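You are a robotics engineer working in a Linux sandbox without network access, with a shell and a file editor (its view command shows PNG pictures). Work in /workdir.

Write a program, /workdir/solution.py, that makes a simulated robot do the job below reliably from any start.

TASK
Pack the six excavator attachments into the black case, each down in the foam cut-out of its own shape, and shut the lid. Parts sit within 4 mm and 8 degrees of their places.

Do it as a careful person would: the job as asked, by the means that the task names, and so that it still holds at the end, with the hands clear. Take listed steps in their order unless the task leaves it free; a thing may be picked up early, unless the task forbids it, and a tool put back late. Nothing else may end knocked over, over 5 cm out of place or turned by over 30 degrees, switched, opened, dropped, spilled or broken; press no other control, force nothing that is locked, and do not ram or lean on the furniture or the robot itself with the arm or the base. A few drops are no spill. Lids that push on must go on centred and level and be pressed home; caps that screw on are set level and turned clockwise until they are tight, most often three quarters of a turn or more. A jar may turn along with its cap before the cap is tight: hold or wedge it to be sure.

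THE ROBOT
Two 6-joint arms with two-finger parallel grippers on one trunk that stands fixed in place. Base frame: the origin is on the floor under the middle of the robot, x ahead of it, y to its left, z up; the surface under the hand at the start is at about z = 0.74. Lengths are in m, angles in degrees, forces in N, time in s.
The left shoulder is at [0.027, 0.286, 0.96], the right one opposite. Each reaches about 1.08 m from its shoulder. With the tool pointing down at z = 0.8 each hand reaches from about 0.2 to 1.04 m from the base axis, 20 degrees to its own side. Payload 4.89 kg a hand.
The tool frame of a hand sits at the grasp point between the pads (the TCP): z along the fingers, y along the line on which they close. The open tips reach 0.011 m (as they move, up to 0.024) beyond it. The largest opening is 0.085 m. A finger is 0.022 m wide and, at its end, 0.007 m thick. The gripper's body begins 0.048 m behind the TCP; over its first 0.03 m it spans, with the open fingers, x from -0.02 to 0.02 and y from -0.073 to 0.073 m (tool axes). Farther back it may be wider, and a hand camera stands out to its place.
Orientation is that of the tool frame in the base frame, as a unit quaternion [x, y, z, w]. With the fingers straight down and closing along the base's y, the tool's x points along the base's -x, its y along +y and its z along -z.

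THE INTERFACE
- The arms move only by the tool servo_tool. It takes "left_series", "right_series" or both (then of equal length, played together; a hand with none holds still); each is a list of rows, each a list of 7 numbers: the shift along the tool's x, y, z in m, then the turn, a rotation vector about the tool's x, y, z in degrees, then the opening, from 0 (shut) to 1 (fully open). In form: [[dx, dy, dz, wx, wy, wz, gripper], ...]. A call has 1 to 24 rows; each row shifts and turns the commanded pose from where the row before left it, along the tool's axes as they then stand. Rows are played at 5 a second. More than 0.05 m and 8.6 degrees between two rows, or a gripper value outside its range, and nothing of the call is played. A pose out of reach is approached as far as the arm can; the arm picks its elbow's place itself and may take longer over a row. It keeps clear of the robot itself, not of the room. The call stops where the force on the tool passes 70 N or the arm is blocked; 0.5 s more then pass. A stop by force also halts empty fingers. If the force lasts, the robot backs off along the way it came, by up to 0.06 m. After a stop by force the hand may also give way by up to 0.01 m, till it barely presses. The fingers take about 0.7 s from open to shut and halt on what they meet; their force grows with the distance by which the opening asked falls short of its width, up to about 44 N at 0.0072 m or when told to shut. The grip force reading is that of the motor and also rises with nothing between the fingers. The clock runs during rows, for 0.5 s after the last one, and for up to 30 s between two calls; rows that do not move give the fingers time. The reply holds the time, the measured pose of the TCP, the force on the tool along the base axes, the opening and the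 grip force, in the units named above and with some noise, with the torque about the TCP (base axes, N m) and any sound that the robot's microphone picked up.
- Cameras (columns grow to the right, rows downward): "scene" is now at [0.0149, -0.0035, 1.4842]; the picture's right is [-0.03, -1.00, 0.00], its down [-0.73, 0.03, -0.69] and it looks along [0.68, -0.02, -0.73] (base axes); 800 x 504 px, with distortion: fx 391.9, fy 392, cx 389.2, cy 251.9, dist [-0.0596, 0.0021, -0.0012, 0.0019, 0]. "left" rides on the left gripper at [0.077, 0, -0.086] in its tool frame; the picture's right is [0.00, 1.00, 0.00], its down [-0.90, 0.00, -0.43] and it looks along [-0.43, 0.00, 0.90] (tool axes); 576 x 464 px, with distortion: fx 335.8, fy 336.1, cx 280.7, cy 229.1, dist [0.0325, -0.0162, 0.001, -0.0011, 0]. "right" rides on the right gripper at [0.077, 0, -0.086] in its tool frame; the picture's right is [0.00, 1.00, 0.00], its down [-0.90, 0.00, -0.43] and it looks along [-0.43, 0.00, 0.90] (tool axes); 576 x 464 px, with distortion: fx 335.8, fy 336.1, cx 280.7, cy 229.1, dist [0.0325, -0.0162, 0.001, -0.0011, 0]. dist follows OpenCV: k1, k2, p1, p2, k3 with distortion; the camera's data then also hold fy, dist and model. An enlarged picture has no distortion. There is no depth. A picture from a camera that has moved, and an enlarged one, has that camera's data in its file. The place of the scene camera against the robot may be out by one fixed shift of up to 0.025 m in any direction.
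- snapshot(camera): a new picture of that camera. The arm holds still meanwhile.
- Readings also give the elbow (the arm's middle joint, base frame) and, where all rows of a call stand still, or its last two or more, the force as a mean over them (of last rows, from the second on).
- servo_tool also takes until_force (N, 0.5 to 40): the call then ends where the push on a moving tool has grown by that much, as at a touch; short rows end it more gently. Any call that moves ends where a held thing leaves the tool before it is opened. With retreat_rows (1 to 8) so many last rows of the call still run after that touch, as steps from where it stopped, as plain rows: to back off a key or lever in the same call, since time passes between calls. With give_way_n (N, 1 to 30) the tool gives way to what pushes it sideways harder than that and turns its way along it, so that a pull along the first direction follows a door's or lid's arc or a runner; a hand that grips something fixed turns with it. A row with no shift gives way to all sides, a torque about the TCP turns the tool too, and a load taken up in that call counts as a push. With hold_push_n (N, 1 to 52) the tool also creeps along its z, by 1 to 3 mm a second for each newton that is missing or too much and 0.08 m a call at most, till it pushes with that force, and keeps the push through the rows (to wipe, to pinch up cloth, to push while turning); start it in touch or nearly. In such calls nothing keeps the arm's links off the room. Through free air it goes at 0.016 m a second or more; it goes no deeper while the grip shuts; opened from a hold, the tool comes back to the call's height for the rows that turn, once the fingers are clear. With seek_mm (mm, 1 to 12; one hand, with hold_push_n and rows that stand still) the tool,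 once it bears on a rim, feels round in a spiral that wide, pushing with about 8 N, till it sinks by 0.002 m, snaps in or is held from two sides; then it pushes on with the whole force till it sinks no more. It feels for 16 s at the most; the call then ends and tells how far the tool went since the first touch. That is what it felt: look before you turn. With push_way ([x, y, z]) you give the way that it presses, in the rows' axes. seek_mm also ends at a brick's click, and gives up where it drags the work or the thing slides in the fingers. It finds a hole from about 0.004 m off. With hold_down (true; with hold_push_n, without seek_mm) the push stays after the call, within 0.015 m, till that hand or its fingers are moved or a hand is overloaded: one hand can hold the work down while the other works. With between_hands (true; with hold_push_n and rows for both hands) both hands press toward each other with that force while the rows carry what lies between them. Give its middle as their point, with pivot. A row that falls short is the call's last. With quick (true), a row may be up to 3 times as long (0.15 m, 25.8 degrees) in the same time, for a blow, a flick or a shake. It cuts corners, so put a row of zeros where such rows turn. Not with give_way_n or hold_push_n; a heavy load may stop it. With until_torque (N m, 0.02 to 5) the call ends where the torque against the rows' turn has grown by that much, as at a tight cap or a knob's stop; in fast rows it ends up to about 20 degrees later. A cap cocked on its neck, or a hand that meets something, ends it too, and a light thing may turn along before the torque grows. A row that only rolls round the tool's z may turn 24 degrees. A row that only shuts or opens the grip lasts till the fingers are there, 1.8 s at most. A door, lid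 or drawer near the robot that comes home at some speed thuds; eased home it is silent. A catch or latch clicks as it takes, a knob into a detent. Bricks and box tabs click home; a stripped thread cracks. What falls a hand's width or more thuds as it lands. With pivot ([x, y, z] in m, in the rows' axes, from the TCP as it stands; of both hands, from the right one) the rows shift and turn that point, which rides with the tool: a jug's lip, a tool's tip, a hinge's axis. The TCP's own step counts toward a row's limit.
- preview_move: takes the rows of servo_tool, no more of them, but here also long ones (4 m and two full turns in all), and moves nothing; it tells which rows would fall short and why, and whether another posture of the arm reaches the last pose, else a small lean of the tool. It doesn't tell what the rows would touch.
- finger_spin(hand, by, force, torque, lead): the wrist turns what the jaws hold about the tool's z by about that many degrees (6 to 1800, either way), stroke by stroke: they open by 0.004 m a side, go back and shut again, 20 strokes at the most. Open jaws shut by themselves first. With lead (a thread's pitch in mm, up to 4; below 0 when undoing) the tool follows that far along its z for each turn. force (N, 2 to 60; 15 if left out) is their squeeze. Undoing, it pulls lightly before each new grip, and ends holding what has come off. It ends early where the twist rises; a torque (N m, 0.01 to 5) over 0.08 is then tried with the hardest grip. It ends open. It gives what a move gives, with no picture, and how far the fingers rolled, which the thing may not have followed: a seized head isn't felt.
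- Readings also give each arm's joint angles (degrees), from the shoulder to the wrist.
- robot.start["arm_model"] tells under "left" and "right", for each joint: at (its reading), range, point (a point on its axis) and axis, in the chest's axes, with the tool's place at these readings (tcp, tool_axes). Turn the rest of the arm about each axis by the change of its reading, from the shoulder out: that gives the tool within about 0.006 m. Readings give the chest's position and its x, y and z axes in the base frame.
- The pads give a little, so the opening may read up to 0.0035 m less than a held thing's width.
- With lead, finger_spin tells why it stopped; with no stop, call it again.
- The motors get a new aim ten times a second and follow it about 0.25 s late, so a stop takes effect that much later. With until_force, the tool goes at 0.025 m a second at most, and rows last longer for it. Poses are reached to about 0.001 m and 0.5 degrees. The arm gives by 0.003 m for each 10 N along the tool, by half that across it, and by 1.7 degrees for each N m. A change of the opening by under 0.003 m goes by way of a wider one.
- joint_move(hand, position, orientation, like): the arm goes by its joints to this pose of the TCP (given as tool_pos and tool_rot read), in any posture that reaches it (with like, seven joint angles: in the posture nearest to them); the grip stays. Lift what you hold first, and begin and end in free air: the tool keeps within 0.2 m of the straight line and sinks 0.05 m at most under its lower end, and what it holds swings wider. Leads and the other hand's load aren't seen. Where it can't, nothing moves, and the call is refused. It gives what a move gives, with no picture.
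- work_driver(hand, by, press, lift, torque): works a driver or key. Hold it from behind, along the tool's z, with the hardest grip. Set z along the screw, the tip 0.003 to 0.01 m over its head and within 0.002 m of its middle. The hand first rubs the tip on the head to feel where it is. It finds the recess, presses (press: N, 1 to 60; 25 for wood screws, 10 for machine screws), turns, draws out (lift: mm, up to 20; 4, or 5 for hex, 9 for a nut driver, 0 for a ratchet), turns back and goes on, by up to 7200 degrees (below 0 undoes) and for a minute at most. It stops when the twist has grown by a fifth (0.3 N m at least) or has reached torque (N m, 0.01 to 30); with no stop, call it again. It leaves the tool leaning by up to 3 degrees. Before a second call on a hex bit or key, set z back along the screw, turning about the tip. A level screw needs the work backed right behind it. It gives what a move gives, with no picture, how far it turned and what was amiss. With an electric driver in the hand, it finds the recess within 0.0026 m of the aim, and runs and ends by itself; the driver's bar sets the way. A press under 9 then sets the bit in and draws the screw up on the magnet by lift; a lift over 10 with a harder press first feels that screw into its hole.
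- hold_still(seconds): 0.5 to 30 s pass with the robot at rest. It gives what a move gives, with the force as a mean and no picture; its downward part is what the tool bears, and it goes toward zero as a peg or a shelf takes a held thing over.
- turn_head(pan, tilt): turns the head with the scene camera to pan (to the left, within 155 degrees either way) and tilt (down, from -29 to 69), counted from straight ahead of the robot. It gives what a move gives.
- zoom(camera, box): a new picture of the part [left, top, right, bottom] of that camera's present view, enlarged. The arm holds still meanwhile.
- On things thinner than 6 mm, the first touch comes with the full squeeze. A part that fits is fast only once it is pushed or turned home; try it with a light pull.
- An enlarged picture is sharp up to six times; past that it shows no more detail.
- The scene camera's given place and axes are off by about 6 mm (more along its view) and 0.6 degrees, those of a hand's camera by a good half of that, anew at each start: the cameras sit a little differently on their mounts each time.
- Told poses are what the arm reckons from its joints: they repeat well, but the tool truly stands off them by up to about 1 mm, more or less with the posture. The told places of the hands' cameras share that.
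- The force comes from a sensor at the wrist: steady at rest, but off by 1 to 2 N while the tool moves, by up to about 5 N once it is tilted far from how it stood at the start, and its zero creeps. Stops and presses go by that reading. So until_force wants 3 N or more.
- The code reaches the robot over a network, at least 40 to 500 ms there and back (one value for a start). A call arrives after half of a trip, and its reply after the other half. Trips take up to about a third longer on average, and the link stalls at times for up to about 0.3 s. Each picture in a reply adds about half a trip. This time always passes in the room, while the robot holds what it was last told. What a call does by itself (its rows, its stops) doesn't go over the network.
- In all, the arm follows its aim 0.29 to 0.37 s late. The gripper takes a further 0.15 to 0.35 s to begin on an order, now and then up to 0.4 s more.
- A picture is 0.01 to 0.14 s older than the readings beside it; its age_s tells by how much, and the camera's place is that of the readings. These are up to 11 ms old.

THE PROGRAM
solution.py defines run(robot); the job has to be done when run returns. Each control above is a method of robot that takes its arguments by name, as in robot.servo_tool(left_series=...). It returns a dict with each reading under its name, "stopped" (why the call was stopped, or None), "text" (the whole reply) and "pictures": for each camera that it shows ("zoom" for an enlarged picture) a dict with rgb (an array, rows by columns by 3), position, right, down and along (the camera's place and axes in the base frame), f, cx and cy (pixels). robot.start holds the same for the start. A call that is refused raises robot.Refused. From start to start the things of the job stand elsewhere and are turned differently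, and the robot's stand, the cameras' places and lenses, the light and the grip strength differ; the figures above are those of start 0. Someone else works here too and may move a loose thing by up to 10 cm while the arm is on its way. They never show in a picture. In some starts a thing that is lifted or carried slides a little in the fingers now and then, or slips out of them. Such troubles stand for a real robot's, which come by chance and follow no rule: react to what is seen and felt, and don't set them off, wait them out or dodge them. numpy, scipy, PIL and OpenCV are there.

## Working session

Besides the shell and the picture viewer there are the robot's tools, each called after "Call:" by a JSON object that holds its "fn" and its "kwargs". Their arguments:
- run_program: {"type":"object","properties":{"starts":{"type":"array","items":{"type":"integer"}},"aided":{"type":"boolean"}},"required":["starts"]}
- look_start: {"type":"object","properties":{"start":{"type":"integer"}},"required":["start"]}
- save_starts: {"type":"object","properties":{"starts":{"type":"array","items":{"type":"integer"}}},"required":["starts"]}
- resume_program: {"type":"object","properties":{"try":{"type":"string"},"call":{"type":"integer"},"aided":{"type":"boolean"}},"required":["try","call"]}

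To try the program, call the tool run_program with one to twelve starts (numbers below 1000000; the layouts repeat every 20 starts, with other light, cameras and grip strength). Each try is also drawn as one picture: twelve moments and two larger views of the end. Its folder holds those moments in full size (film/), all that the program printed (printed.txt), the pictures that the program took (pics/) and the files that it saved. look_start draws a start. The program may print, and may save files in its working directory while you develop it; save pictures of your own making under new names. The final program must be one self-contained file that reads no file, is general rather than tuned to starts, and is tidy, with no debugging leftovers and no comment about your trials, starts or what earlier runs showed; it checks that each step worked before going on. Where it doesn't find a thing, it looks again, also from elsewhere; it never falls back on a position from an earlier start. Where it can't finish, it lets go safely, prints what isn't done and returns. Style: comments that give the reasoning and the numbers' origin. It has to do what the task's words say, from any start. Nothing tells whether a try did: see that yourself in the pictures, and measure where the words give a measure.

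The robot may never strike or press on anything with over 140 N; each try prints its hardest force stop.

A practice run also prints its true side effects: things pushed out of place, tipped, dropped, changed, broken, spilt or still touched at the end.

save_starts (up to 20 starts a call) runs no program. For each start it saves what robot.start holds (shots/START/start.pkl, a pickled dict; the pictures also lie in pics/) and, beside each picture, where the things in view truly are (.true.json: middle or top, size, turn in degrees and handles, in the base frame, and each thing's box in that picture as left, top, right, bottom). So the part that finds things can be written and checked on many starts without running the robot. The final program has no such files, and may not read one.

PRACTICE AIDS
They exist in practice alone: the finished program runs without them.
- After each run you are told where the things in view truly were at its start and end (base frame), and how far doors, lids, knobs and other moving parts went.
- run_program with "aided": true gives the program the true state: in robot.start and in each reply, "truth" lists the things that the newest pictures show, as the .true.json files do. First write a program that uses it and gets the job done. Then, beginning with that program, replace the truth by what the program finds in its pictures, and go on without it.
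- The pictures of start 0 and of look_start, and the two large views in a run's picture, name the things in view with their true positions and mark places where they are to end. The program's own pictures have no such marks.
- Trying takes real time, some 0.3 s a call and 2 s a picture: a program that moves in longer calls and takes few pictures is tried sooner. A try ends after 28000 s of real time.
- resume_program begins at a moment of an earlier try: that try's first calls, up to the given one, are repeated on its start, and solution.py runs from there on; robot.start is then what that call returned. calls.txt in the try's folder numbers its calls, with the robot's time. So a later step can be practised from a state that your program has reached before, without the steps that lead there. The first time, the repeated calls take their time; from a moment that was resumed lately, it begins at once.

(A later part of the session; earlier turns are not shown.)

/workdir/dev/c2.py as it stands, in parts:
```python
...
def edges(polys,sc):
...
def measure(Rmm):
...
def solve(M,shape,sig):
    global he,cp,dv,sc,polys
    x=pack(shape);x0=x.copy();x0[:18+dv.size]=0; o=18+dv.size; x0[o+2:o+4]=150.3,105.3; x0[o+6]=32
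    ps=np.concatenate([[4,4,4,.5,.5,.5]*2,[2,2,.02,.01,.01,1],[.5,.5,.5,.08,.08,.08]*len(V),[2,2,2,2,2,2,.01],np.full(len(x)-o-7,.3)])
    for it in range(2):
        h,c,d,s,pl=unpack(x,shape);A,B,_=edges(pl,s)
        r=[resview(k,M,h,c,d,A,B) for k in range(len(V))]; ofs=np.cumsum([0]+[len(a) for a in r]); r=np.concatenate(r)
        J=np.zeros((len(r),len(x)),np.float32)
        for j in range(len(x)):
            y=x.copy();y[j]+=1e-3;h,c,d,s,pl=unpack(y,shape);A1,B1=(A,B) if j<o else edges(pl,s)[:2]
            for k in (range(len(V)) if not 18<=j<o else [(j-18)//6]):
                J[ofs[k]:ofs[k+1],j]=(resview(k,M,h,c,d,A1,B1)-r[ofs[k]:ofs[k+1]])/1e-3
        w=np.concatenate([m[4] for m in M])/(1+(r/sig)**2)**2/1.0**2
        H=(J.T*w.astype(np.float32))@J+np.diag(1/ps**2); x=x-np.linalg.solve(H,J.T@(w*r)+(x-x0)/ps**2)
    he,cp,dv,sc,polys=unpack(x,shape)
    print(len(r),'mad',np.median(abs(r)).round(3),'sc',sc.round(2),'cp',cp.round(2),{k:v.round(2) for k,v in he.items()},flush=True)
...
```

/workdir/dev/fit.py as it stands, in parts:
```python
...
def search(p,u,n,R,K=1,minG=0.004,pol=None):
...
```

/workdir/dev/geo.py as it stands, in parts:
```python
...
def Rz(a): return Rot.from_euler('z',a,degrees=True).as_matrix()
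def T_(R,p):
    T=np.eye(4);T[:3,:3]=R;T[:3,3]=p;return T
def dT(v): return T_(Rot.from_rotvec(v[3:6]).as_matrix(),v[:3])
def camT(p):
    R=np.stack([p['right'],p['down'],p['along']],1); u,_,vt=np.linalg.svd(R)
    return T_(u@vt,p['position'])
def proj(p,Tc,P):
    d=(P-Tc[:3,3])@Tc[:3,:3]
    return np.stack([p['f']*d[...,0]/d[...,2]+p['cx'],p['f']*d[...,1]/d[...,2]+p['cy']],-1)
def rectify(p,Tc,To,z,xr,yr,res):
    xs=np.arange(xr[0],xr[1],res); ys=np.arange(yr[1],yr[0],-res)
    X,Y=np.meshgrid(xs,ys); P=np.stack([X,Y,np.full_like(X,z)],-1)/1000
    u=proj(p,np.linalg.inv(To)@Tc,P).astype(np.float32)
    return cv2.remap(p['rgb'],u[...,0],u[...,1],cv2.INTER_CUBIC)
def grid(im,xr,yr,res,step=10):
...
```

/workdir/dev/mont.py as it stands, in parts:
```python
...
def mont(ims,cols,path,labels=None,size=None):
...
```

View /workdir/tmp/a.png

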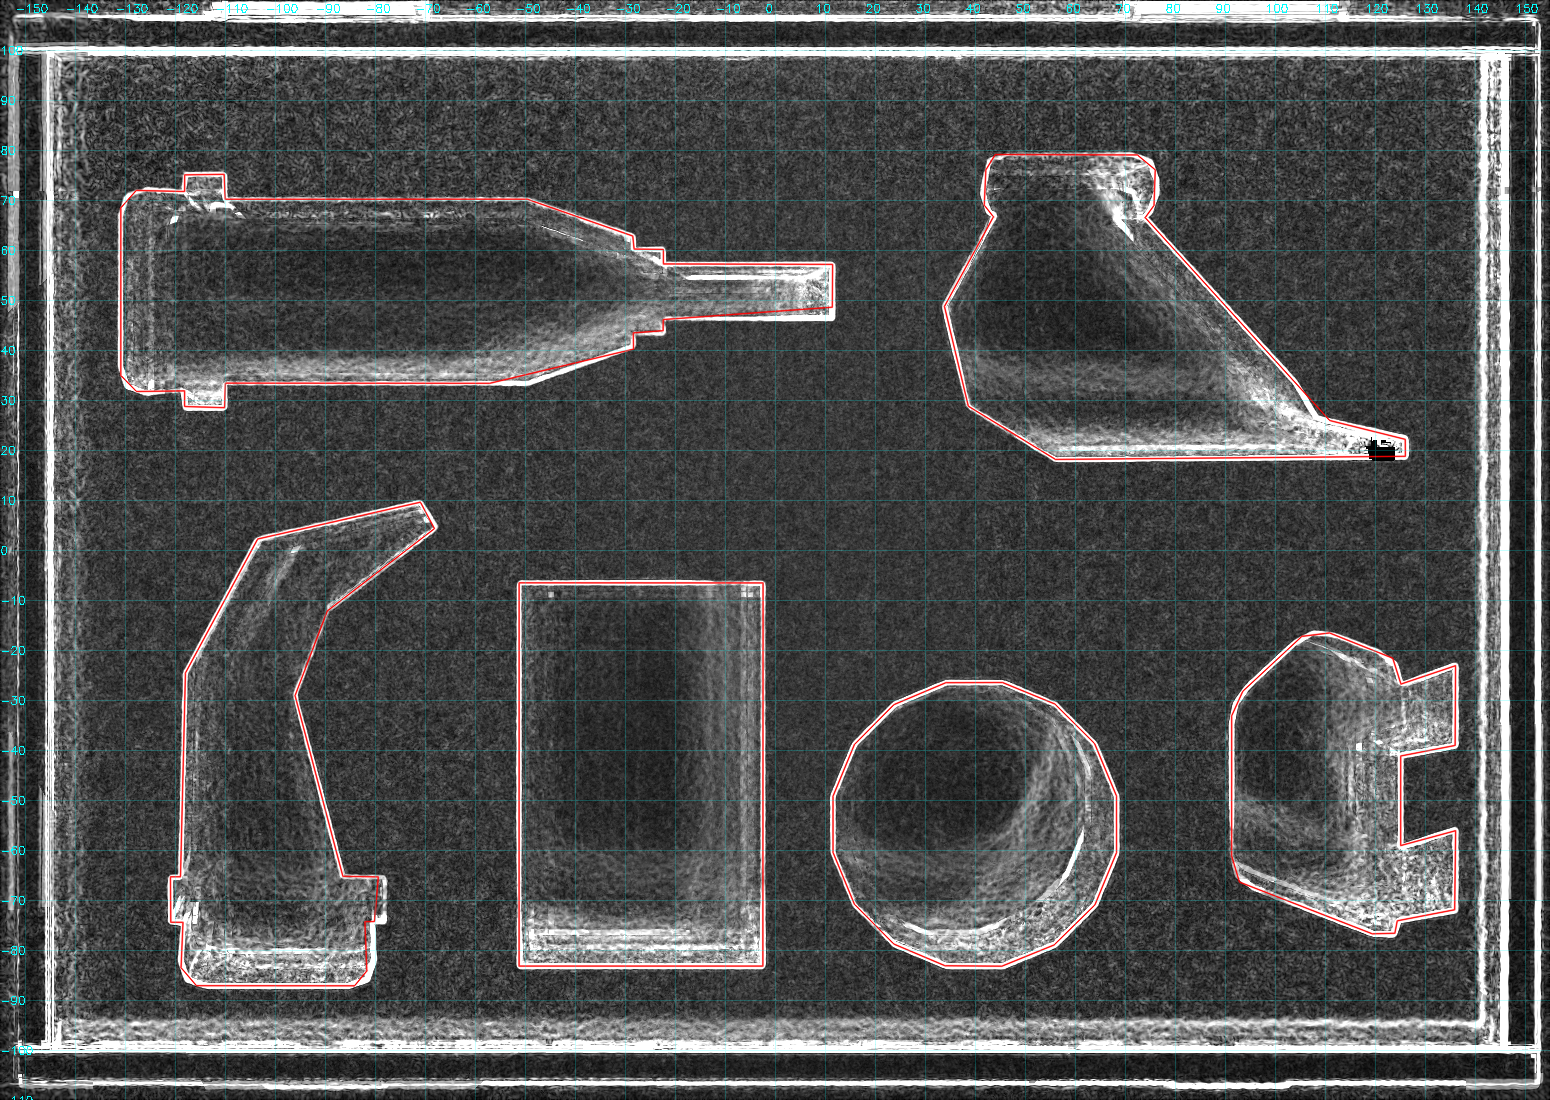

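```bash
cd /workdir; cat > dev/c5.py <<'EOF'
import json,os,sys; sys.path.insert(0,'dev')
import c2, numpy as np
P=c2.polys
P['breaker']=np.array([[-130.9,35.2],[-129.9,32.6],[-127.4,31.7],[-118.2,31.7],[-118.2,28.6],[-110.2,28.6],[-110.2,33.4],[-49.7,33.4],[-28.4,40.7],[-28.4,43.5],[-22.4,43.5],[-22.4,46.5],[11.4,46.5],[11.4,57.2],[-22.4,57.2],[-22.4,60.2],[-28.3,60.3],[-28.5,62.9],[-49.7,70.3],[-110.1,70.3],[-110.3,75.2],[-118.2,75.1],[-118.2,72],[-127.4,72.0],[-129.9,71.1],[-130.9,68.5]])
P['bucket']=np.array([[33.8,48.8],[38.6,28.9],[56.0,18.2],[126.0,18.6],[125.9,22.2],[108.5,26.5],[104.5,33],[73.9,66.6],[76.2,69.5],[76.2,76.1],[73.4,79.1],[44.5,79.2],[41.7,76.1],[41.7,69.5],[43.6,66.7]])
P['ripper']=np.array([[-118.9,-83.4],[-115.8,-87.0],[-83.5,-87.1],[-80.2,-83.4],[-80.2,-74.2],[-78.2,-74.2],[-78.2,-65.3],[-86.5,-65.2],[-96.1,-29.0],[-89.6,-12.1],[-68.2,4.4],[-71.0,9.7],[-103.6,2.3],[-118.0,-24.5],[-119.0,-65.3],[-121.0,-65.3],[-120.9,-74.4],[-118.9,-74.4]])
for R,shape,sig in [(.8,1,1)]*3+[(.6,1,.7)]*12: c2.solve(c2.measure(R),shape,sig)
json.dump(dict(polys={k:v.tolist() for k,v in c2.polys.items()},sc=c2.sc.tolist(),he={k:v.tolist() for k,v in c2.he.items()},cp=c2.cp.tolist(),dv=c2.dv.tolist()),open('dev/case.json','w'))
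for n,p in c2.polys.items(): print(n,p.round(1).tolist(),p.min(0).round(2),p.max(0).round(2),np.ptp(p,axis=0).round(2))
EOF
python3 dev/c5.py | tail -9
cat > dev/p1.py <<'EOF'
import sys,json; sys.path.insert(0,'dev')
from fit import *; from mont import *
L=pickle.load(open('runs/003_start6/log.pkl','rb'))
he={k:np.array(v) for k,v in json.load(open('dev/case.json'))['he'].items()}
U=np.array([1e-3]*3+[np.pi/180]*3)
def Tof(l):
    t=l['truth'][l['tag']]; return T_(Rz(t['yaw']),[t['centre'][0],t['centre'][1],0.74])
def cam(l): return camT(l['pic'])@dT(he[l['src']]*U)
def show(i,z,xr,yr,res=0.125,axis='z'):
    l=L[i]; To=Tof(l)
    if axis=='y': To=To@T_(np.array([[1,0,0],[0,0,-1],[0,1,0.]]),[0,0,0]); z=-z
    im=rectify(l['pic'],cam(l),To,z,xr,yr,res)
    im=np.clip(255*(im/255.)**0.75,0,255).astype(np.uint8)
    return grid(im,xr,yr,res,5)
if __name__=='__main__':
    mont([show(34,32,(-50,50),(-32,32)),show(52,34,(-50,50),(-32,32)),show(69,31,(-50,50),(-32,32)),show(43,31,(-50,50),(-32,32))],2,'tmp/a.png')
EOF
python3 dev/p1.py
```

```text
26739 mad 0.087 sc [ 27.9   12.33 150.18 105.36 143.32  98.41  32.  ] cp [ 0.14  0.53  0.    0.    0.   -0.3 ] {'left': array([ 0.67,  1.45,  2.95,  0.14,  0.01, -0.24]), 'right': array([-1.46, -1.97,  4.41,  0.02,  0.26,  0.29])}
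26733 mad 0.087 sc [ 27.9   12.33 150.19 105.37 143.32  98.42  32.  ] cp [ 0.14  0.53  0.    0.    0.   -0.3 ] {'left': array([ 0.67,  1.45,  2.93,  0.14,  0.01, -0.24]), 'right': array([-1.46, -1.96,  4.39,  0.03,  0.26,  0.29])}
26735 mad 0.087 sc [ 27.9   12.33 150.2  105.38 143.32  98.42  32.  ] cp [ 0.14  0.53  0.    0.    0.   -0.3 ] {'left': array([ 0.67,  1.45,  2.9 ,  0.14,  0.01, -0.24]), 'right': array([-1.46, -1.96,  4.36,  0.02,  0.26,  0.29])}
breaker [[-131.2, 35.3], [-129.4, 33.0], [-127.2, 31.8], [-118.4, 32.0], [-118.4, 28.6], [-110.3, 28.7], [-110.2, 33.5], [-49.7, 33.5], [-28.5, 41.0], [-28.4, 43.4], [-22.5, 43.6], [-22.5, 46.5], [11.4, 46.6], [11.5, 57.3], [-22.5, 57.4], [-22.5, 60.3], [-28.4, 60.4], [-28.5, 63.0], [-49.6, 70.4], [-110.3, 70.4], [-110.5, 75.4], [-118.4, 75.3], [-118.4, 71.9], [-127.4, 72.3], [-129.5, 70.8], [-131.2, 68.4]] [-131.22   28.63] [11.46 75.41] [142.67  46.78]
bucket [[33.9, 48.9], [38.7, 28.9], [56.1, 18.3], [126.3, 18.9], [126.2, 22.3], [108.3, 26.7], [103.8, 34.1], [74.1, 66.6], [75.9, 69.4], [76.2, 75.9], [72.8, 79.3], [45.3, 79.4], [42.3, 76.8], [41.7, 69.6], [43.7, 66.9]] [33.87 18.25] [126.28  79.37] [92.4  61.12]
ripper [[-119.1, -84.2], [-115.6, -87.2], [-83.6, -87.2], [-80.5, -83.3], [-80.8, -74.4], [-78.6, -74.3], [-78.3, -65.4], [-86.7, -65.3], [-96.3, -29.0], [-89.7, -12.0], [-68.0, 4.6], [-71.2, 9.7], [-103.8, 2.3], [-118.3, -24.5], [-119.2, -65.4], [-121.3, -65.4], [-121.2, -74.5], [-118.8, -74.5]] [-121.27  -87.25] [-67.97   9.67] [53.3  96.92]
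compactor [[-51.4, -83.3], [-2.5, -83.3], [-2.5, -6.5], [-51.4, -6.5]] [-51.38 -83.29] [-2.48 -6.47] [48.89 76.82]
magnet [[68.4, -49.2], [64.0, -38.7], [56.1, -30.8], [45.6, -26.5], [34.3, -26.5], [23.9, -30.8], [15.9, -38.8], [11.5, -49.2], [11.5, -60.5], [15.9, -71.0], [23.9, -79.0], [34.2, -83.3], [45.5, -83.3], [56.0, -79.0], [64.1, -70.9], [68.4, -60.5]] [ 11.54 -83.27] [ 68.37 -26.47] [56.83 56.81]
coupler [[91.4, -61.0], [93.2, -66.5], [119.6, -76.8], [124.1, -76.8], [124.6, -74.2], [136.1, -72.0], [136.3, -56.1], [125.3, -59.3], [125.3, -41.2], [136.2, -39.1], [136.3, -23.0], [125.4, -26.8], [123.5, -21.4], [110.6, -16.5], [105.4, -17.3], [93.6, -28.3], [91.4, -33.3]] [ 91.43 -76.79] [136.31 -16.46] [44.89 60.34]
```

View /workdir/tmp/a.png

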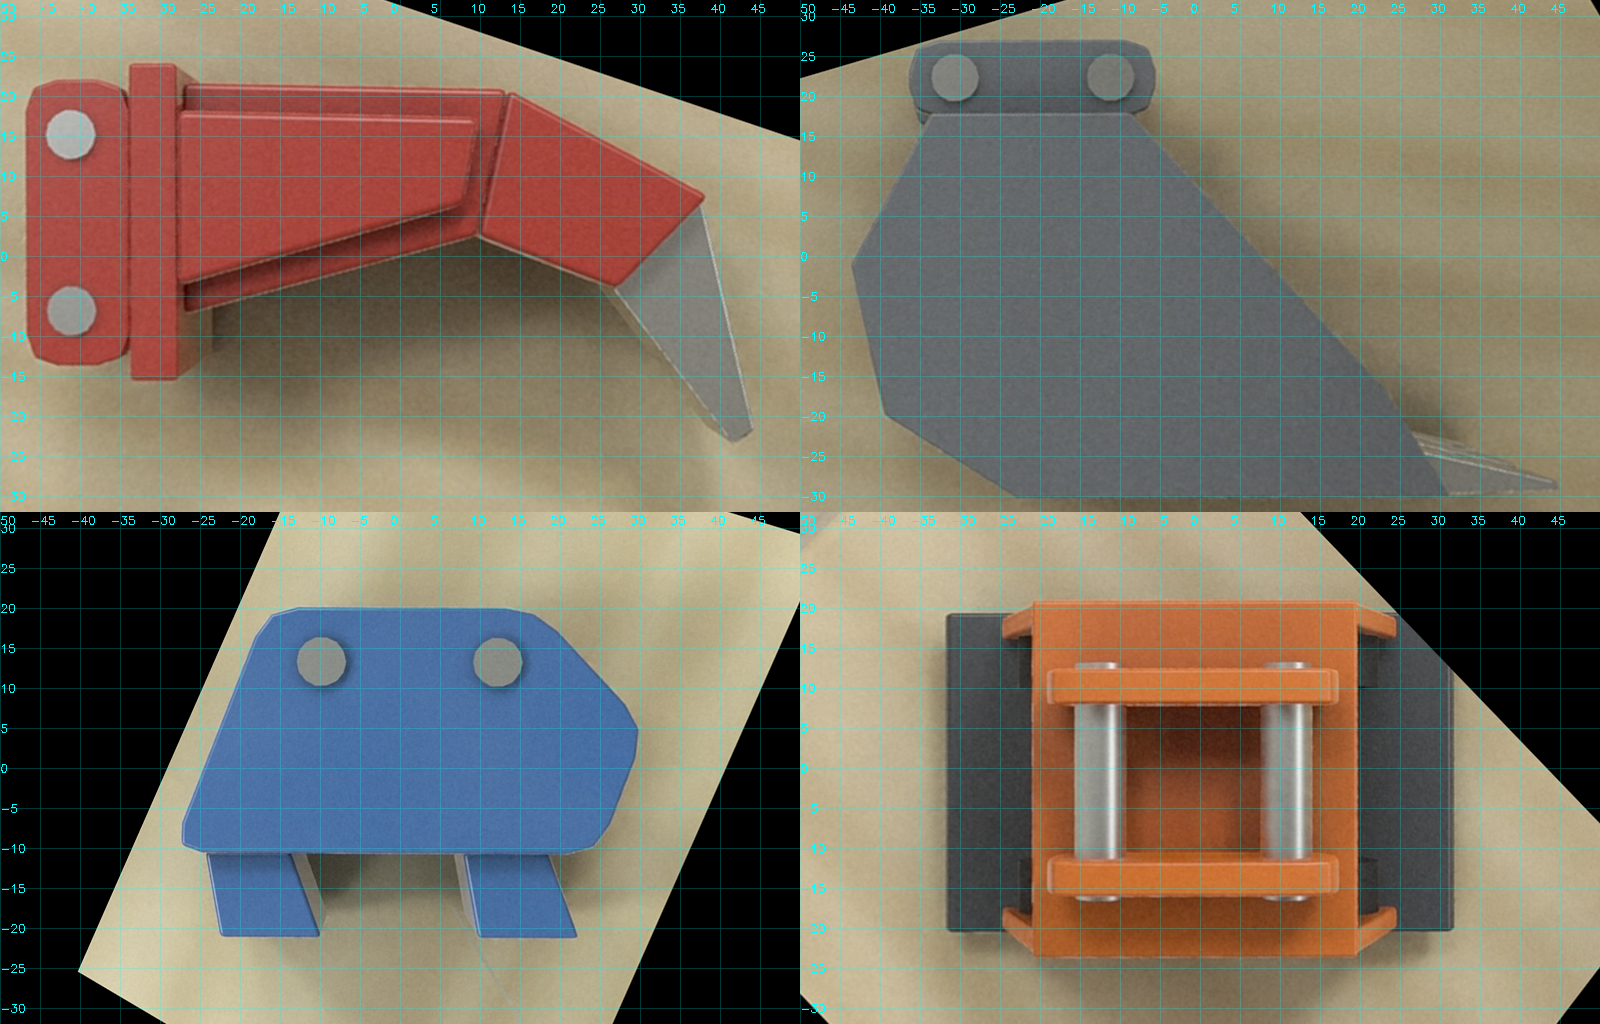

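```bash
cd /workdir; cat > dev/p2.py <<'EOF'
import sys; sys.path.insert(0,'dev')
from p1 import *
for i in range(34,77):
    l=L[i]; print(i,l['tag'][:5],(np.linalg.inv(Tof(l))@cam(l))[:3,3].round(3)*1000,end='; ')
a=show(59,32,(-75,75),(-30,30),0.1875); b=show(61,22,(-50,50),(-30,30))
mont([a,b,show(49,23,(-50,50),(-5,55),axis='y'),show(38,-8,(-50,50),(-15,45),axis='y'),show(75,-21,(-50,50),(-15,45),axis='y'),show(53,27,(-50,50),(-15,45),axis='y')],2,'tmp/a.png')
EOF
python3 dev/p2.py
```

```text
34 rippe [ -1.   5. 197.]; 35 rippe [ 58. 172. 197.]; 36 rippe [179.  37. 196.]; 37 rippe [ 122. -137.  196.]; 38 rippe [  -9. -154.  195.]; 39 rippe [  5.  -2. 196.]; 40 rippe [-121.  138.  196.]; 41 rippe [-180.  -37.  196.]; 42 rippe [ -84. -130.  195.]; 43 plate [  4.   4. 196.]; 44 plate [125. 125. 196.]; 45 plate [169. -47. 196.]; 46 plate [  45. -171.  196.]; 47 plate [ -76. -129.  195.]; 48 plate [  4.  -4. 196.]; 49 plate [-45. 171. 196.]; 50 plate [-172.   47.  196.]; 51 plate [-133.  -65.  196.]; 52 trenc [-31.   2. 196.]; 53 trenc [ 20. 180. 195.]; 54 trenc [  6.  -1. 195.]; 55 trenc [-147.  108.  196.]; 56 trenc [-170.  -65.  196.]; 57 break [176.  40. 198.]; 58 break [ 124. -134.  198.]; 59 break [ -56. -172.  199.]; 60 break [ 55. 173. 198.]; 61 lifti [ -2.   1. 199.]; 62 lifti [-154.   83.  198.]; 63 lifti [ -5. 174. 198.]; 64 lifti [149.  91. 199.]; 65 lifti [143. -34. 198.]; 66 lifti [  3.   2. 198.]; 67 lifti [-149.  -92.  198.]; 68 lifti [ 108. -100.  198.]; 69 quick [ -3.   0. 198.]; 70 quick [-165.   74.  199.]; 71 quick [-17. 178. 199.]; 72 quick [151. -24. 198.]; 73 quick [  2.   3. 199.]; 74 quick [-146. -106.  198.]; 75 quick [  19. -181.  198.]; 76 quick [118. -97. 199.]; 
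```

View /workdir/tmp/a.png

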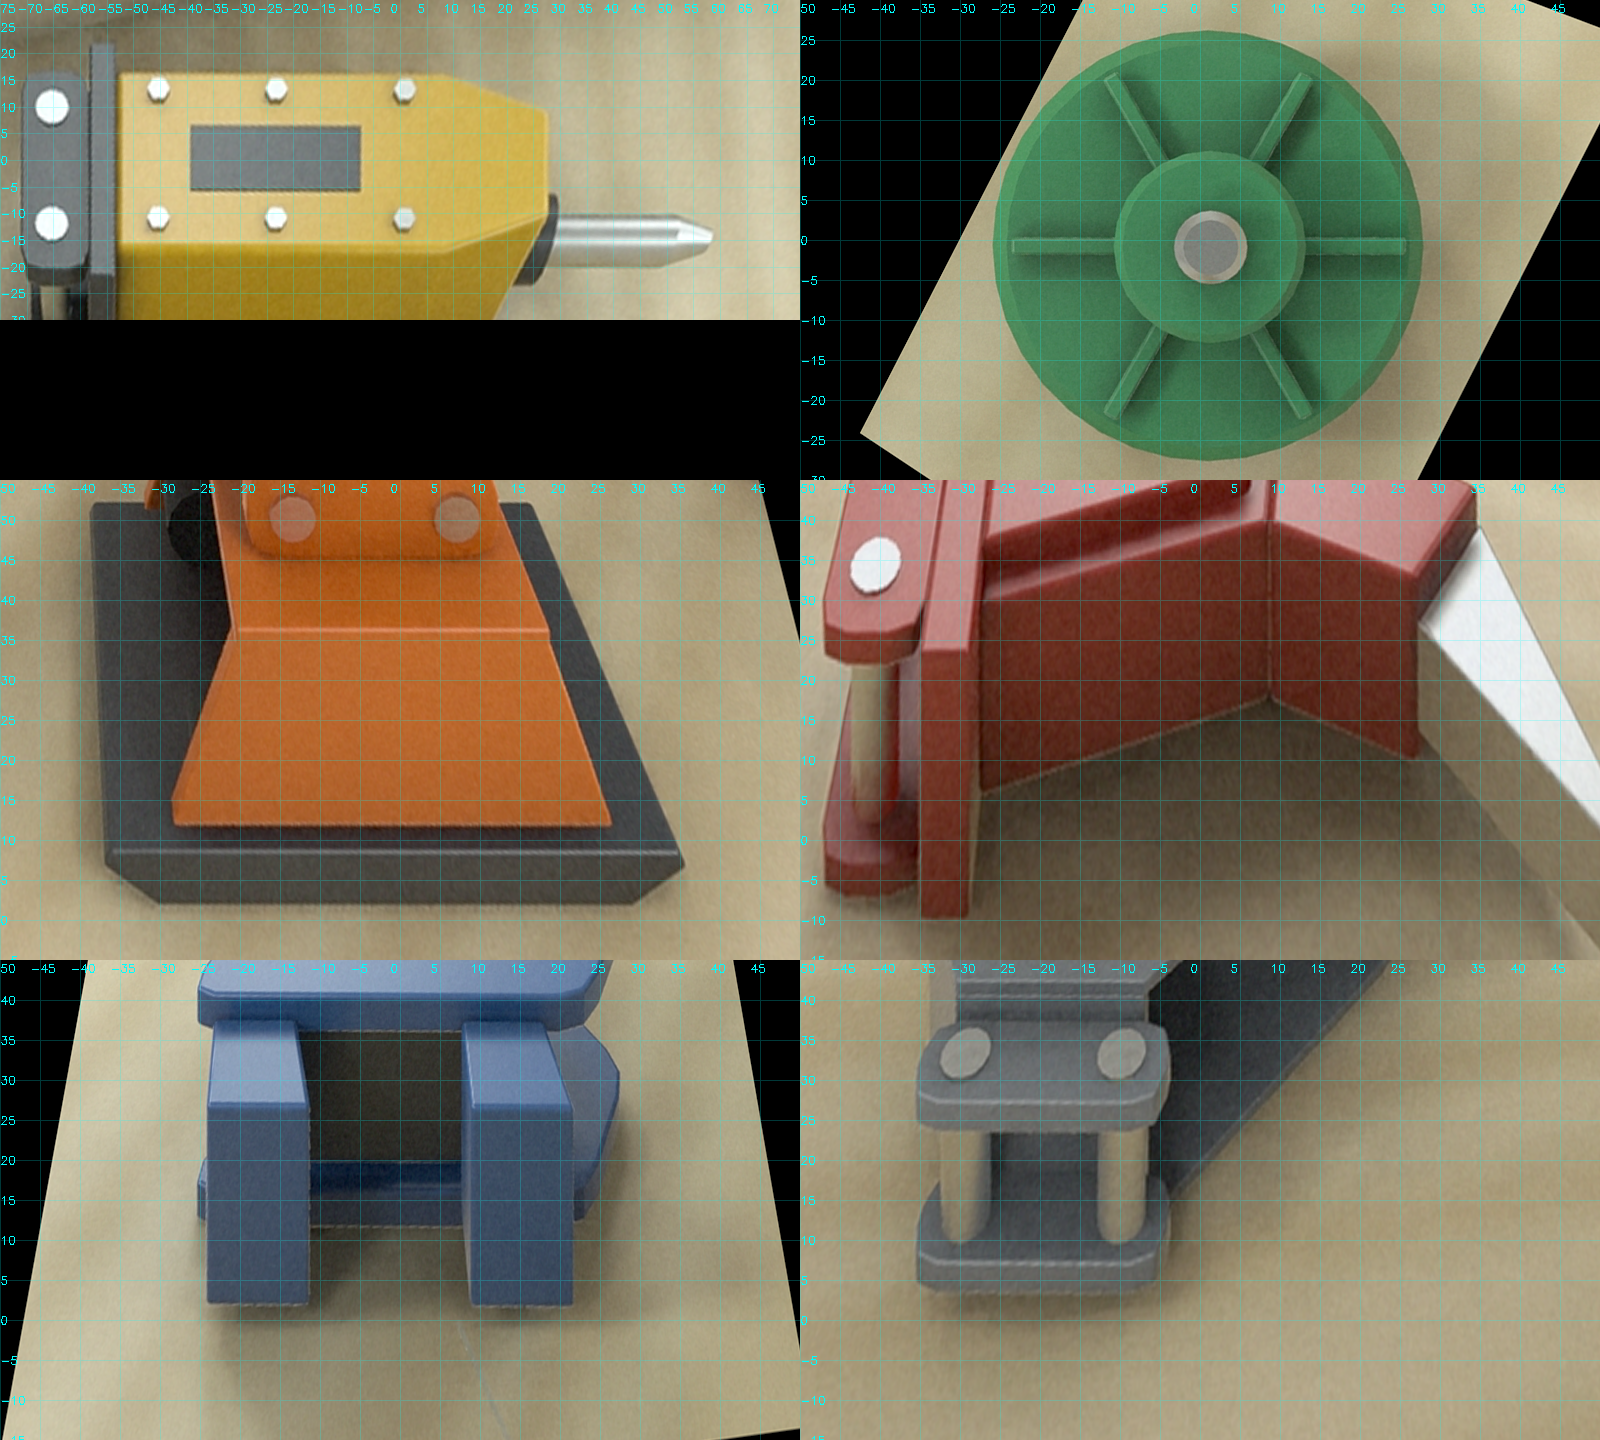

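```bash
cd /workdir; sed -i 's/np.full(len(x)-o-7,.3)/np.full(len(x)-o-7,1.5)/' dev/c2.py; cat > dev/c6.py <<'EOF'
import json,os,sys; sys.path.insert(0,'dev')
import c2, numpy as np
keep={k:v.copy() for k,v in c2.polys.items()}
for R,shape,sig in [(.6,1,.7)]*5: c2.solve(c2.measure(R),shape,sig)
json.dump(dict(polys={k:v.tolist() for k,v in c2.polys.items()},sc=c2.sc.tolist(),he={k:v.tolist() for k,v in c2.he.items()},cp=c2.cp.tolist(),dv=c2.dv.tolist()),open('dev/case.json','w'))
for n,p in c2.polys.items(): print(n,p.round(1).tolist(),p.min(0).round(2),p.max(0).round(2),np.ptp(p,axis=0).round(2))
EOF
cp dev/case.json dev/case_a.json; python3 dev/c6.py | tail -8
cat > dev/shape.py <<'EOF'
import numpy as np, cv2
class Solid:
    def __init__(self, axis, lo, hi, outline):
        p=np.array(outline,float); q=np.roll(p,-1,0)
        if (p[:,0]*q[:,1]-p[:,1]*q[:,0]).sum()<0: p=p[::-1]
        lo,hi=min(lo,hi),max(lo,hi)
        n=len(p); d=np.roll(p,-1,0)-p; side=np.c_[d[:,1],-d[:,0],np.zeros(n)]; side/=np.linalg.norm(side,axis=1)[:,None]
        order={'z':[0,1,2],'y':[0,2,1],'x':[2,0,1]}[axis]
        self.corners=np.r_[np.c_[p,np.full(n,lo)],np.c_[p,np.full(n,hi)]][:,order]/1000
        self.normals=np.r_[side,[[0,0,-1],[0,0,1]]][:,order]
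        self.offsets=(self.normals@self.corners.T).max(1)
        i=np.arange(n); j=(i+1)%n
        self.edges=np.r_[np.c_[i,j,i,np.full(n,n)],np.c_[i+n,j+n,i,np.full(n,n+1)],np.c_[j,j+n,i,j]]
    def hides(self,P,eye,grow=-0.0003):
        num=self.offsets+grow-P@self.normals.T; den=(eye-P)@self.normals.T
        t=num/np.where(np.abs(den)<1e-12,1e-12,den)
        return np.where(den<0,t,0).max(1)<np.where(den>=0,t,1).min(1)
class Shape:
    def __init__(self,solids,step=0.0015,like=None):
        self.solids=solids
        A=np.vstack([s.corners[s.edges[:,0]] for s in solids]);B=np.vstack([s.corners[s.edges[:,1]] for s in solids])
        n1=np.vstack([s.normals[s.edges[:,2]] for s in solids]);n2=np.vstack([s.normals[s.edges[:,3]] for s in solids])
        ln=np.linalg.norm(B-A,axis=1)
        if like is None:
            cnt=np.maximum(1,np.round(ln/step).astype(int)); self.e=np.repeat(np.arange(len(A)),cnt); self.t=np.concatenate([(np.arange(c)+.5)/c for c in cnt])
        else: self.e,self.t=like.e,like.t
        e=self.e; self.P=A[e]+(B-A)[e]*self.t[:,None]; self.D=((B-A)/ln[:,None])[e]; self.n1=n1[e]; self.n2=n2[e]
        self.sharp=(self.n1*self.n2).sum(1)<0.75
    def seen(self,eye):
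        f1=((eye-self.P)*self.n1).sum(1)>0; f2=((eye-self.P)*self.n2).sum(1)>0
        i=np.flatnonzero((f1!=f2)|(f1&f2&self.sharp))
        for s in self.solids: i=i[~s.hides(self.P[i],eye)]
        return i,(f1!=f2)[i]
def ring(x,y,r,n=16): a=np.arange(n)*2*np.pi/n; return np.c_[x+r*np.cos(a),y+r*np.sin(a)]
def rect(x0,x1,y0,y1): return [(x0,y0),(x1,y0),(x1,y1),(x0,y1)]
def rrect(x0,x1,y0,y1,c=3.5):
    k=0.27*c
    return [(x0+c,y0),(x1-c,y0),(x1-k,y0+k),(x1,y0+c),(x1,y1-c),(x1-k,y1-k),(x1-c,y1),(x0+c,y1),(x0+k,y1-k),(x0,y1-c),(x0,y0+c),(x0+k,y0+k)]
EOF
cat > dev/pm.py <<'EOF'
import sys,json,os; sys.path.insert(0,'dev')
from p1 import *
from shape import *
class Par:
    def __init__(s,vals): s.v=vals
    def __call__(s,k,d): return s.v.setdefault(k,float(d))
    def poly(s,k,pts): return [(s(f'{k}{i}x',x),s(f'{k}{i}y',y)) for i,(x,y) in enumerate(pts)]
def breaker(p):
    m=p('mid',16); S=[]
    ch=rrect(p('c0',-70),p('c1',-57),-p('cy',18),p('cy',18))
    for s in(1,-1):
        S+=[Solid('z',m+s*p('ci',10),m+s*p('co',14),ch),Solid('z',m-p('pz',14.6),m+p('pz',14.6),ring(p('px',-64.3),s*p('py',11),p('pr',3),12))]
    S+=[Solid('z',m-p('plz',16),m+p('plz',16),rect(p('c1',-57),p('b0',-52),-p('ply',22),p('ply',22)))]
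    b=[(p('b0',0),p('by',17)),(p('b1',10),p('by',17)),(p('b2',30),p('b2y',10))]
    S+=[Solid('z',m-p('bz',15),m+p('bz',15),b+[(x,-y) for x,y in b[::-1]])]
    S+=[Solid('x',p('b2',0),p('col',36),ring(0,m,p('colr',7),12)),Solid('x',p('col',0),p('ch',62),ring(0,m,p('chr',4),12))]
    S+=[Solid('z',m,m+p('lz',15.3),rect(p('l0',-39),p('l1',-7.5),-p('ly',6),p('ly',6)))]
    for k,x in enumerate((-45,-23,1)):
        for s in(1,-1): S+=[Solid('z',m,m+p('boz',16),ring(p(f'bo{k}',x),s*p('boy',12),p('bor',1.9),6))]
    return S
def ripper(p):
    m=p('mid',16.3); S=[]
    ch=rrect(p('c0',-46.7),p('c1',-33.8),p('cy0',-13.2),p('cy1',22.5))
    for s,y in((1,15.6),(-1,-6.4)):
        S+=[Solid('z',m+s*p('ci',11.8),m+s*p('co',15.8),ch),Solid('z',m-p('pz',16.3),m+p('pz',16.3),ring(p('px',-41.1),p(f'py{s}',y),p('pr',3),12))]
    S+=[Solid('z',m-p('plz',16),m+p('plz',16),rect(p('c1',0),p('b0',-27.8),p('pl0',-15.2),p('pl1',24.6)))]
    a=p.poly('a',[(10.3,2.9),(14.2,21.6),(27.7,-3.8),(39,8),(42.8,-24),(46.3,-22.5)])
    S+=[Solid('z',m-p('sz',12),m+p('sz',12),[(p('b0',0),p('s0',-7.2)),a[0],a[1],(p('b0',0),p('s1',22.5))])]
    S+=[Solid('z',m-p('sz',12),m+p('sz',12),[a[0],a[2],a[3],a[1]])]
    S+=[Solid('z',m-p('tz',7.5),m+p('tz',7.5),[a[2],a[4],a[5],a[3]])]
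    S+=[Solid('z',m-p('rz',15),m+p('rz',15),[(p('b0',0),p('r0',-3.2))]+p.poly('r',[(7.8,6.8),(9.8,17.8)])+[(p('b0',0),p('r1',18.6))])]
    return S
def bucket(p):
    m=p('mid',17); S=[]
    o=p.poly('o',[(-43.8,0),(-39.7,-18.8),(-22.9,-29),(31,-28.7),(24,-16.8)])+[(p('o5',-8.5),p('top',18.8)),(p('o6',-33.8),p('top',0))]
    S+=[Solid('z',m-p('h',17),m+p('h',17),o)]
    ch=rrect(p('c0',-36.7),p('c1',-5.7),p('top',0),p('cy1',28.6),3)
    for s,x in((1,-31.2),(-1,-11.2)):
        S+=[Solid('z',m+s*p('ci',9.5),m+s*p('co',13),ch),Solid('z',m-p('pz',13.5),m+p('pz',13.5),ring(p(f'px{s}',x),p('py',23.8),p('pr',3),12))]
    t=p.poly('t',[(26,-28.7),(45,-28.5),(45,-27.6),(26,-22.7)])
    for s in(-1,0,1): S+=[Solid('z',m+s*p('tp',12)-p('th',3.5),m+s*p('tp',12)+p('th',3.5),t)]
    return S
def coupler(p):
    m=p('mid',15.8); S=[]
    o=[(p('o0',-26),p('bot',-10.3)),(p('o1',20),p('bot',0))]+p.poly('o',[(23.6,-9.2),(25.4,-6.6),(28.6,1.8),(29,5.3),(27.3,8.4),(18.9,17.4),(15.8,19.8)])+[(p('o2',12.5),p('top',20.6)),(p('o3',-13.5),p('top',0))]+p.poly('q',[(-16.9,19.5),(-19,16.9),(-28,-6.4),(-28.1,-9)])
    for s,x in((1,-10.8),(-1,11.3)):
        S+=[Solid('z',m+s*p('ci',11.5),m+s*p('co',15.5),o),Solid('z',m-p('pz',16),m+p('pz',16),ring(p(f'px{s}',x),p('py',13.7),p('pr',3),12))]
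    S+=[Solid('z',m-p('hz',11.5),m+p('hz',0),[(p('h0',-25.5),-9),(p('h1',-23.7),p('hy',-21)),(p('h2',-11.1),p('hy',0)),(p('h3',-15.3),-9)])]
    S+=[Solid('z',m-p('hz',11.5),m+p('hz',0),[(p('k0',7),-9),(p('k1',9.4),p('hy',-21)),(p('k2',21.9),p('hy',0)),(p('k3',17.4),-9)])]
    S+=[Solid('z',m-p('ci',0),m+p('ci',0),rect(p('i0',-18),p('i1',18),p('i2',-6),p('i3',9)))]
    return S
def compactor(p):
    b=[(p('b0',30),p('z0',0)),(p('b1',37),p('z1',5)),(p('b2',36),p('z2',7))]
    S=[Solid('y',-p('by',23),p('by',23),b+[(-x,z) for x,z in b[::-1]])]
    w=[(p('w0',27.5),p('wz0',10)),(p('w0',0),p('wz1',13)),(p('w1',20),p('top',34))]
    ch=rrect(-p('cx',16.5),p('cx',0),p('top',0),p('cz',46))
    for s in(1,-1):
        S+=[Solid('y',s*p('wi',19),s*p('wo',22),w+[(-x,z) for x,z in w[::-1]]),Solid('y',s*p('ci',9),s*p('co',13),ch),Solid('y',-p('py',13.6),p('py',0),ring(s*p('px',11),p('pz',40.5),p('pr',3),12))]
    S+=[Solid('z',p('t0',30),p('top',0),rect(-p('w1',0),p('w1',0),-p('wo',0),p('wo',0)))]
    return S
def magnet(p):
    return [Solid('z',p('z0',0),p('z1',21),ring(0,0,p('r',27),32)),Solid('z',10,p('z2',36),ring(0,0,p('r2',11),20)),Solid('z',10,p('z3',43.5),ring(0,0,p('r3',4),12))]
M={'breaker attachment':breaker,'ripper attachment':ripper,'trench bucket':bucket,'quick coupler':coupler,'plate compactor':compactor,'lifting magnet':magnet}
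def fitpart(name,sched,vals=None):
    V=[l for l in L if l['tag']==name]; fn=M[name]; vals=dict(vals or {}); base={}; fn(Par(base)); fn(Par(vals)); keys=list(base)
    x=np.r_[np.zeros(6),np.zeros(6*len(V)),[vals[k] for k in keys]]; o=6+6*len(V); x0=np.r_[np.zeros(o),[base[k] for k in keys]]
    ps=np.r_[[1,1,.3,.3,.3,.5],[.4,.4,.4,.05,.05,.05]*len(V),np.full(len(keys),1.0)]
    def rel(x,k): d=x[6+6*k:12+6*k]; return np.linalg.inv(Tof(V[k])@dT(x[:6]*U))@T_(np.eye(3),d[:3]*1e-3)@cam(V[k])@dT(np.r_[0,0,0,d[3:]]*U)
    def shp(x,like=None): return Shape(fn(Par(dict(zip(keys,x[o:])))),0.001,like)
    for Rmm,sig,shape in sched:
        S=shp(x); Ms=[]
        for k,l in enumerate(V):
            p=l['pic'];T=rel(x,k);i,sil=S.seen(T[:3,3]);u=proj(p,T,S.P[i]);d=proj(p,T,S.P[i]+S.D[i]*1e-4)-u;d/=np.linalg.norm(d,axis=1)[:,None];n=np.c_[d[:,1],-d[:,0]]
            off,G=search(p,u,n,max(2.5,Rmm*1e-3*p['f']/np.linalg.norm(T[:3,3])),minG=0.006)
            g=(G>0)&(u.min(1)>5)&(u[:,0]<570)&(u[:,1]<455)
            Ms.append((i[g],(u+n*off[:,None])[g],n[g],(np.minimum(1,G/0.04)*np.where(sil,1,.5))[g],np.linalg.norm(T[:3,3])/p['f']*1000))
        res=lambda x,S:np.concatenate([((proj(V[k]['pic'],rel(x,k),S.P[m[0]])-m[1])*m[2]).sum(1)*m[4] for k,m in enumerate(Ms)])
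        r=res(x,S); J=np.zeros((len(r),len(x)))
        for j in range(len(x) if shape else o):
            y=x.copy();y[j]+=1e-3;J[:,j]=(res(y,S if j<o else shp(y,S))-r)/1e-3
        dx=np.zeros(len(x)); q=ps.copy()
        if not shape: q[o:]=1e-4; x1=np.r_[x0[:o],x[o:]]
        else: x1=x0
        for it in range(5):
            w=np.concatenate([m[3] for m in Ms])/(1+((r+J@dx)/sig)**2)**2/0.4**2
            dx=-np.linalg.solve((J.T*w)@J+np.diag(1/q**2),J.T@(w*r)+(x-x1)/q**2)
        x=x+dx
    print(name,'mad',np.median(abs(r)).round(3),'pose',x[:6].round(2)); vals=dict(zip(keys,x[o:].round(2).tolist())); print({k:round(v,1) for k,v in vals.items()})
    S=shp(x); ims=[]
    for k,l in enumerate(V):
        im=l['pic']['rgb'].copy();T=rel(x,k);i,sil=S.seen(T[:3,3])
        for u in proj(l['pic'],T,S.P[i]): cv2.circle(im,tuple(np.round(u*8).astype(int)),7,(0,255,255),-1,cv2.LINE_AA,3)
        ims.append(im)
    return vals,ims
if __name__=='__main__':
    out={};IM=[]
    for n in M:
        out[n],ims=fitpart(n,[(2.5,1.5,0),(2,1,0),(2,1,1),(1.5,.7,1),(1,.5,1),(1,.4,1),(.7,.3,1),(.7,.3,1)]); IM+=[ims[1],ims[-2]]
    json.dump(out,open('dev/parts.json','w')); mont(IM,4,'tmp/a.png',size=(420,338))
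EOF
time python3 dev/pm.py
```

```text
26722 mad 0.087 sc [ 27.89  12.29 150.49 105.58 143.32  98.6   32.  ] cp [ 0.15  0.52  0.    0.    0.   -0.3 ] {'left': array([ 0.67,  1.52,  2.36,  0.14,  0.01, -0.24]), 'right': array([-1.47, -1.86,  3.77,  0.02,  0.26,  0.29])}
26738 mad 0.087 sc [ 27.89  12.29 150.5  105.58 143.32  98.61  32.  ] cp [ 0.15  0.52  0.    0.    0.   -0.3 ] {'left': array([ 0.67,  1.52,  2.34,  0.14,  0.01, -0.24]), 'right': array([-1.47, -1.85,  3.75,  0.02,  0.26,  0.29])}
breaker [[-131.5, 35.2], [-129.5, 33.0], [-127.2, 31.7], [-118.7, 32.1], [-118.7, 28.7], [-110.5, 28.7], [-110.4, 33.6], [-49.9, 33.6], [-28.6, 41.0], [-28.5, 43.5], [-22.6, 43.7], [-22.6, 46.6], [11.4, 46.7], [11.5, 57.5], [-22.5, 57.5], [-22.5, 60.5], [-28.4, 60.5], [-28.6, 63.1], [-49.7, 70.5], [-110.5, 70.6], [-110.8, 75.6], [-118.7, 75.4], [-118.7, 72.0], [-127.4, 72.4], [-129.8, 71.0], [-131.5, 68.5]] [-131.48   28.68] [11.48 75.56] [142.96  46.88]
bucket [[33.9, 49.0], [38.7, 29.0], [56.2, 18.3], [126.5, 18.9], [126.5, 22.4], [108.6, 26.7], [103.9, 34.3], [74.3, 66.8], [76.0, 69.4], [76.4, 76.1], [72.9, 79.4], [45.3, 79.5], [42.5, 77.3], [41.7, 69.8], [43.8, 67.1]] [33.94 18.29] [126.52  79.53] [92.58 61.24]
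ripper [[-119.3, -85.0], [-115.2, -87.4], [-83.5, -87.4], [-80.7, -83.3], [-81.0, -74.5], [-78.7, -74.5], [-78.5, -65.6], [-86.9, -65.4], [-96.5, -29.1], [-89.9, -12.0], [-68.1, 4.7], [-71.7, 9.6], [-104.0, 2.3], [-118.5, -24.6], [-119.5, -65.5], [-121.5, -65.5], [-121.4, -74.7], [-119.1, -74.7]] [-121.51  -87.42] [-68.09   9.61] [53.41 97.03]
compactor [[-51.5, -83.5], [-2.5, -83.4], [-2.5, -6.5], [-51.5, -6.5]] [-51.48 -83.45] [-2.49 -6.48] [48.99 76.97]
magnet [[68.5, -49.3], [64.1, -38.8], [56.2, -30.9], [45.7, -26.5], [34.4, -26.5], [23.9, -30.9], [15.9, -38.9], [11.6, -49.3], [11.6, -60.6], [15.9, -71.1], [24.0, -79.2], [34.3, -83.4], [45.7, -83.4], [56.1, -79.1], [64.2, -71.1], [68.5, -60.6]] [ 11.56 -83.43] [ 68.5  -26.51] [56.94 56.92]
coupler [[91.6, -61.4], [93.7, -66.8], [120.0, -77.0], [124.4, -76.9], [124.9, -74.4], [136.4, -72.1], [136.6, -56.2], [125.5, -59.4], [125.6, -41.3], [136.5, -39.1], [136.6, -23.1], [125.7, -26.8], [123.7, -21.4], [110.6, -16.4], [105.4, -17.5], [93.7, -28.4], [91.6, -33.4]] [ 91.61 -77.  ] [136.58 -16.41] [44.98 60.59]
breaker attachment mad 0.112 pose [-0.65 -0.13  0.03  0.21  0.09 -0.22]
{'mid': 16.3, 'c0': -70.3, 'c1': -57.0, 'cy': 18.8, 'ci': 10.3, 'co': 13.6, 'pz': 14.7, 'px': -64.5, 'py': 11.0, 'pr': 3.1, 'plz': 15.4, 'b0': -52.5, 'ply': 21.9, 'by': 16.8, 'b1': 9.2, 'b2': 29.4, 'b2y': 9.6, 'bz': 15.0, 'col': 35.5, 'colr': 6.9, 'ch': 61.5, 'chr': 4.1, 'lz': 16.1, 'l0': -38.6, 'l1': -6.5, 'ly': 6.1, 'boz': 17.1, 'bo0': -44.5, 'boy': 12.0, 'bor': 2.1, 'bo1': -22.6, 'bo2': 1.4}
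ripper attachment mad 0.114 pose [ 0.28 -0.26  0.    0.04  0.02  0.34]
{'mid': 16.3, 'c0': -47.1, 'c1': -34.0, 'cy0': -12.9, 'cy1': 22.7, 'ci': 12.2, 'co': 15.7, 'pz': 16.8, 'px': -41.1, 'py1': 15.9, 'pr': 3.1, 'py-1': -6.1, 'plz': 15.8, 'b0': -28.3, 'pl0': -14.9, 'pl1': 24.6, 'a0x': 9.7, 'a0y': 3.0, 'a1x': 14.1, 'a1y': 21.8, 'a2x': 28.1, 'a2y': -4.1, 'a3x': 39.6, 'a3y': 7.7, 'a4x': 43.7, 'a4y': -24.9, 'a5x': 46.5, 'a5y': -23.2, 'sz': 11.3, 's0': -7.1, 's1': 22.8, 'tz': 6.8, 'rz': 15.6, 'r0': -3.3, 'r0x': 7.9, 'r0y': 6.5, 'r1x': 9.7, 'r1y': 17.9, 'r1': 18.9}
trench bucket mad 0.072 pose [ 0.19 -0.64  0.02 -0.04  0.01  0.19]
{'mid': 17.2, 'o0x': -43.9, 'o0y': 0.1, 'o1x': -39.9, 'o1y': -18.5, 'o2x': -23.2, 'o2y': -29.2, 'o3x': 31.1, 'o3y': -29.2, 'o4x': 23.4, 'o4y': -16.4, 'o5': -8.9, 'top': 19.1, 'o6': -33.6, 'h': 16.8, 'c0': -36.5, 'c1': -5.1, 'cy1': 28.8, 'ci': 8.0, 'co': 11.8, 'pz': 12.9, 'px1': -30.8, 'py': 24.0, 'pr': 3.1, 'px-1': -10.8, 't0x': 25.9, 't0y': -29.4, 't1x': 45.0, 't1y': -28.7, 't2x': 45.2, 't2y': -27.7, 't3x': 25.9, 't3y': -23.2, 'tp': 12.5, 'th': 3.4}
quick coupler mad 0.062 pose [ 0.4  -2.02  0.01 -0.06 -0.   -0.26]
{'mid': 15.9, 'o0': -25.6, 'bot': -8.9, 'o1': 20.0, 'o0x': 23.3, 'o0y': -7.9, 'o1x': 25.3, 'o1y': -5.5, 'o2x': 28.5, 'o2y': 2.8, 'o3x': 29.0, 'o3y': 6.5, 'o4x': 27.7, 'o4y': 9.5, 'o5x': 19.3, 'o5y': 18.6, 'o6x': 16.1, 'o6y': 21.1, 'o2': 12.5, 'top': 22.0, 'o3': -13.8, 'q0x': -17.2, 'q0y': 21.0, 'q1x': -19.2, 'q1y': 18.1, 'q2x': -28.3, 'q2y': -5.4, 'q3x': -28.2, 'q3y': -7.9, 'ci': 10.6, 'co': 15.2, 'pz': 16.6, 'px1': -10.8, 'py': 15.1, 'pr': 3.1, 'px-1': 11.2, 'hz': 12.2, 'h0': -25.6, 'h1': -23.6, 'hy': -19.7, 'h2': -10.9, 'h3': -14.8, 'k0': 7.2, 'k1': 9.3, 'k2': 21.9, 'k3': 18.1, 'i0': -19.4, 'i1': 18.4, 'i2': -5.5, 'i3': 8.7}
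plate compactor mad 0.099 pose [-0.58 -1.01  0.05 -0.06 -0.03  0.08]
{'b0': 29.8, 'z0': 0.7, 'b1': 36.6, 'z1': 5.6, 'b2': 36.0, 'z2': 7.5, 'by': 22.8, 'w0': 27.5, 'wz0': 9.3, 'wz1': 9.7, 'w1': 19.9, 'top': 34.5, 'cx': 16.8, 'cz': 46.4, 'wi': 18.9, 'wo': 21.8, 'ci': 9.1, 'co': 12.8, 'py': 13.8, 'px': 11.0, 'pz': 40.6, 'pr': 3.1, 't0': 31.7}
lifting magnet mad 0.048 pose [ 0.66 -0.74  0.3  -0.13  0.01  0.06]
{'z0': 2.6, 'z1': 21.7, 'r': 27.0, 'z2': 36.8, 'r2': 11.1, 'z3': 42.7, 'r3': 4.1}
real	0m7.019s
user	0m11.899s
sys	0m0.196s
```

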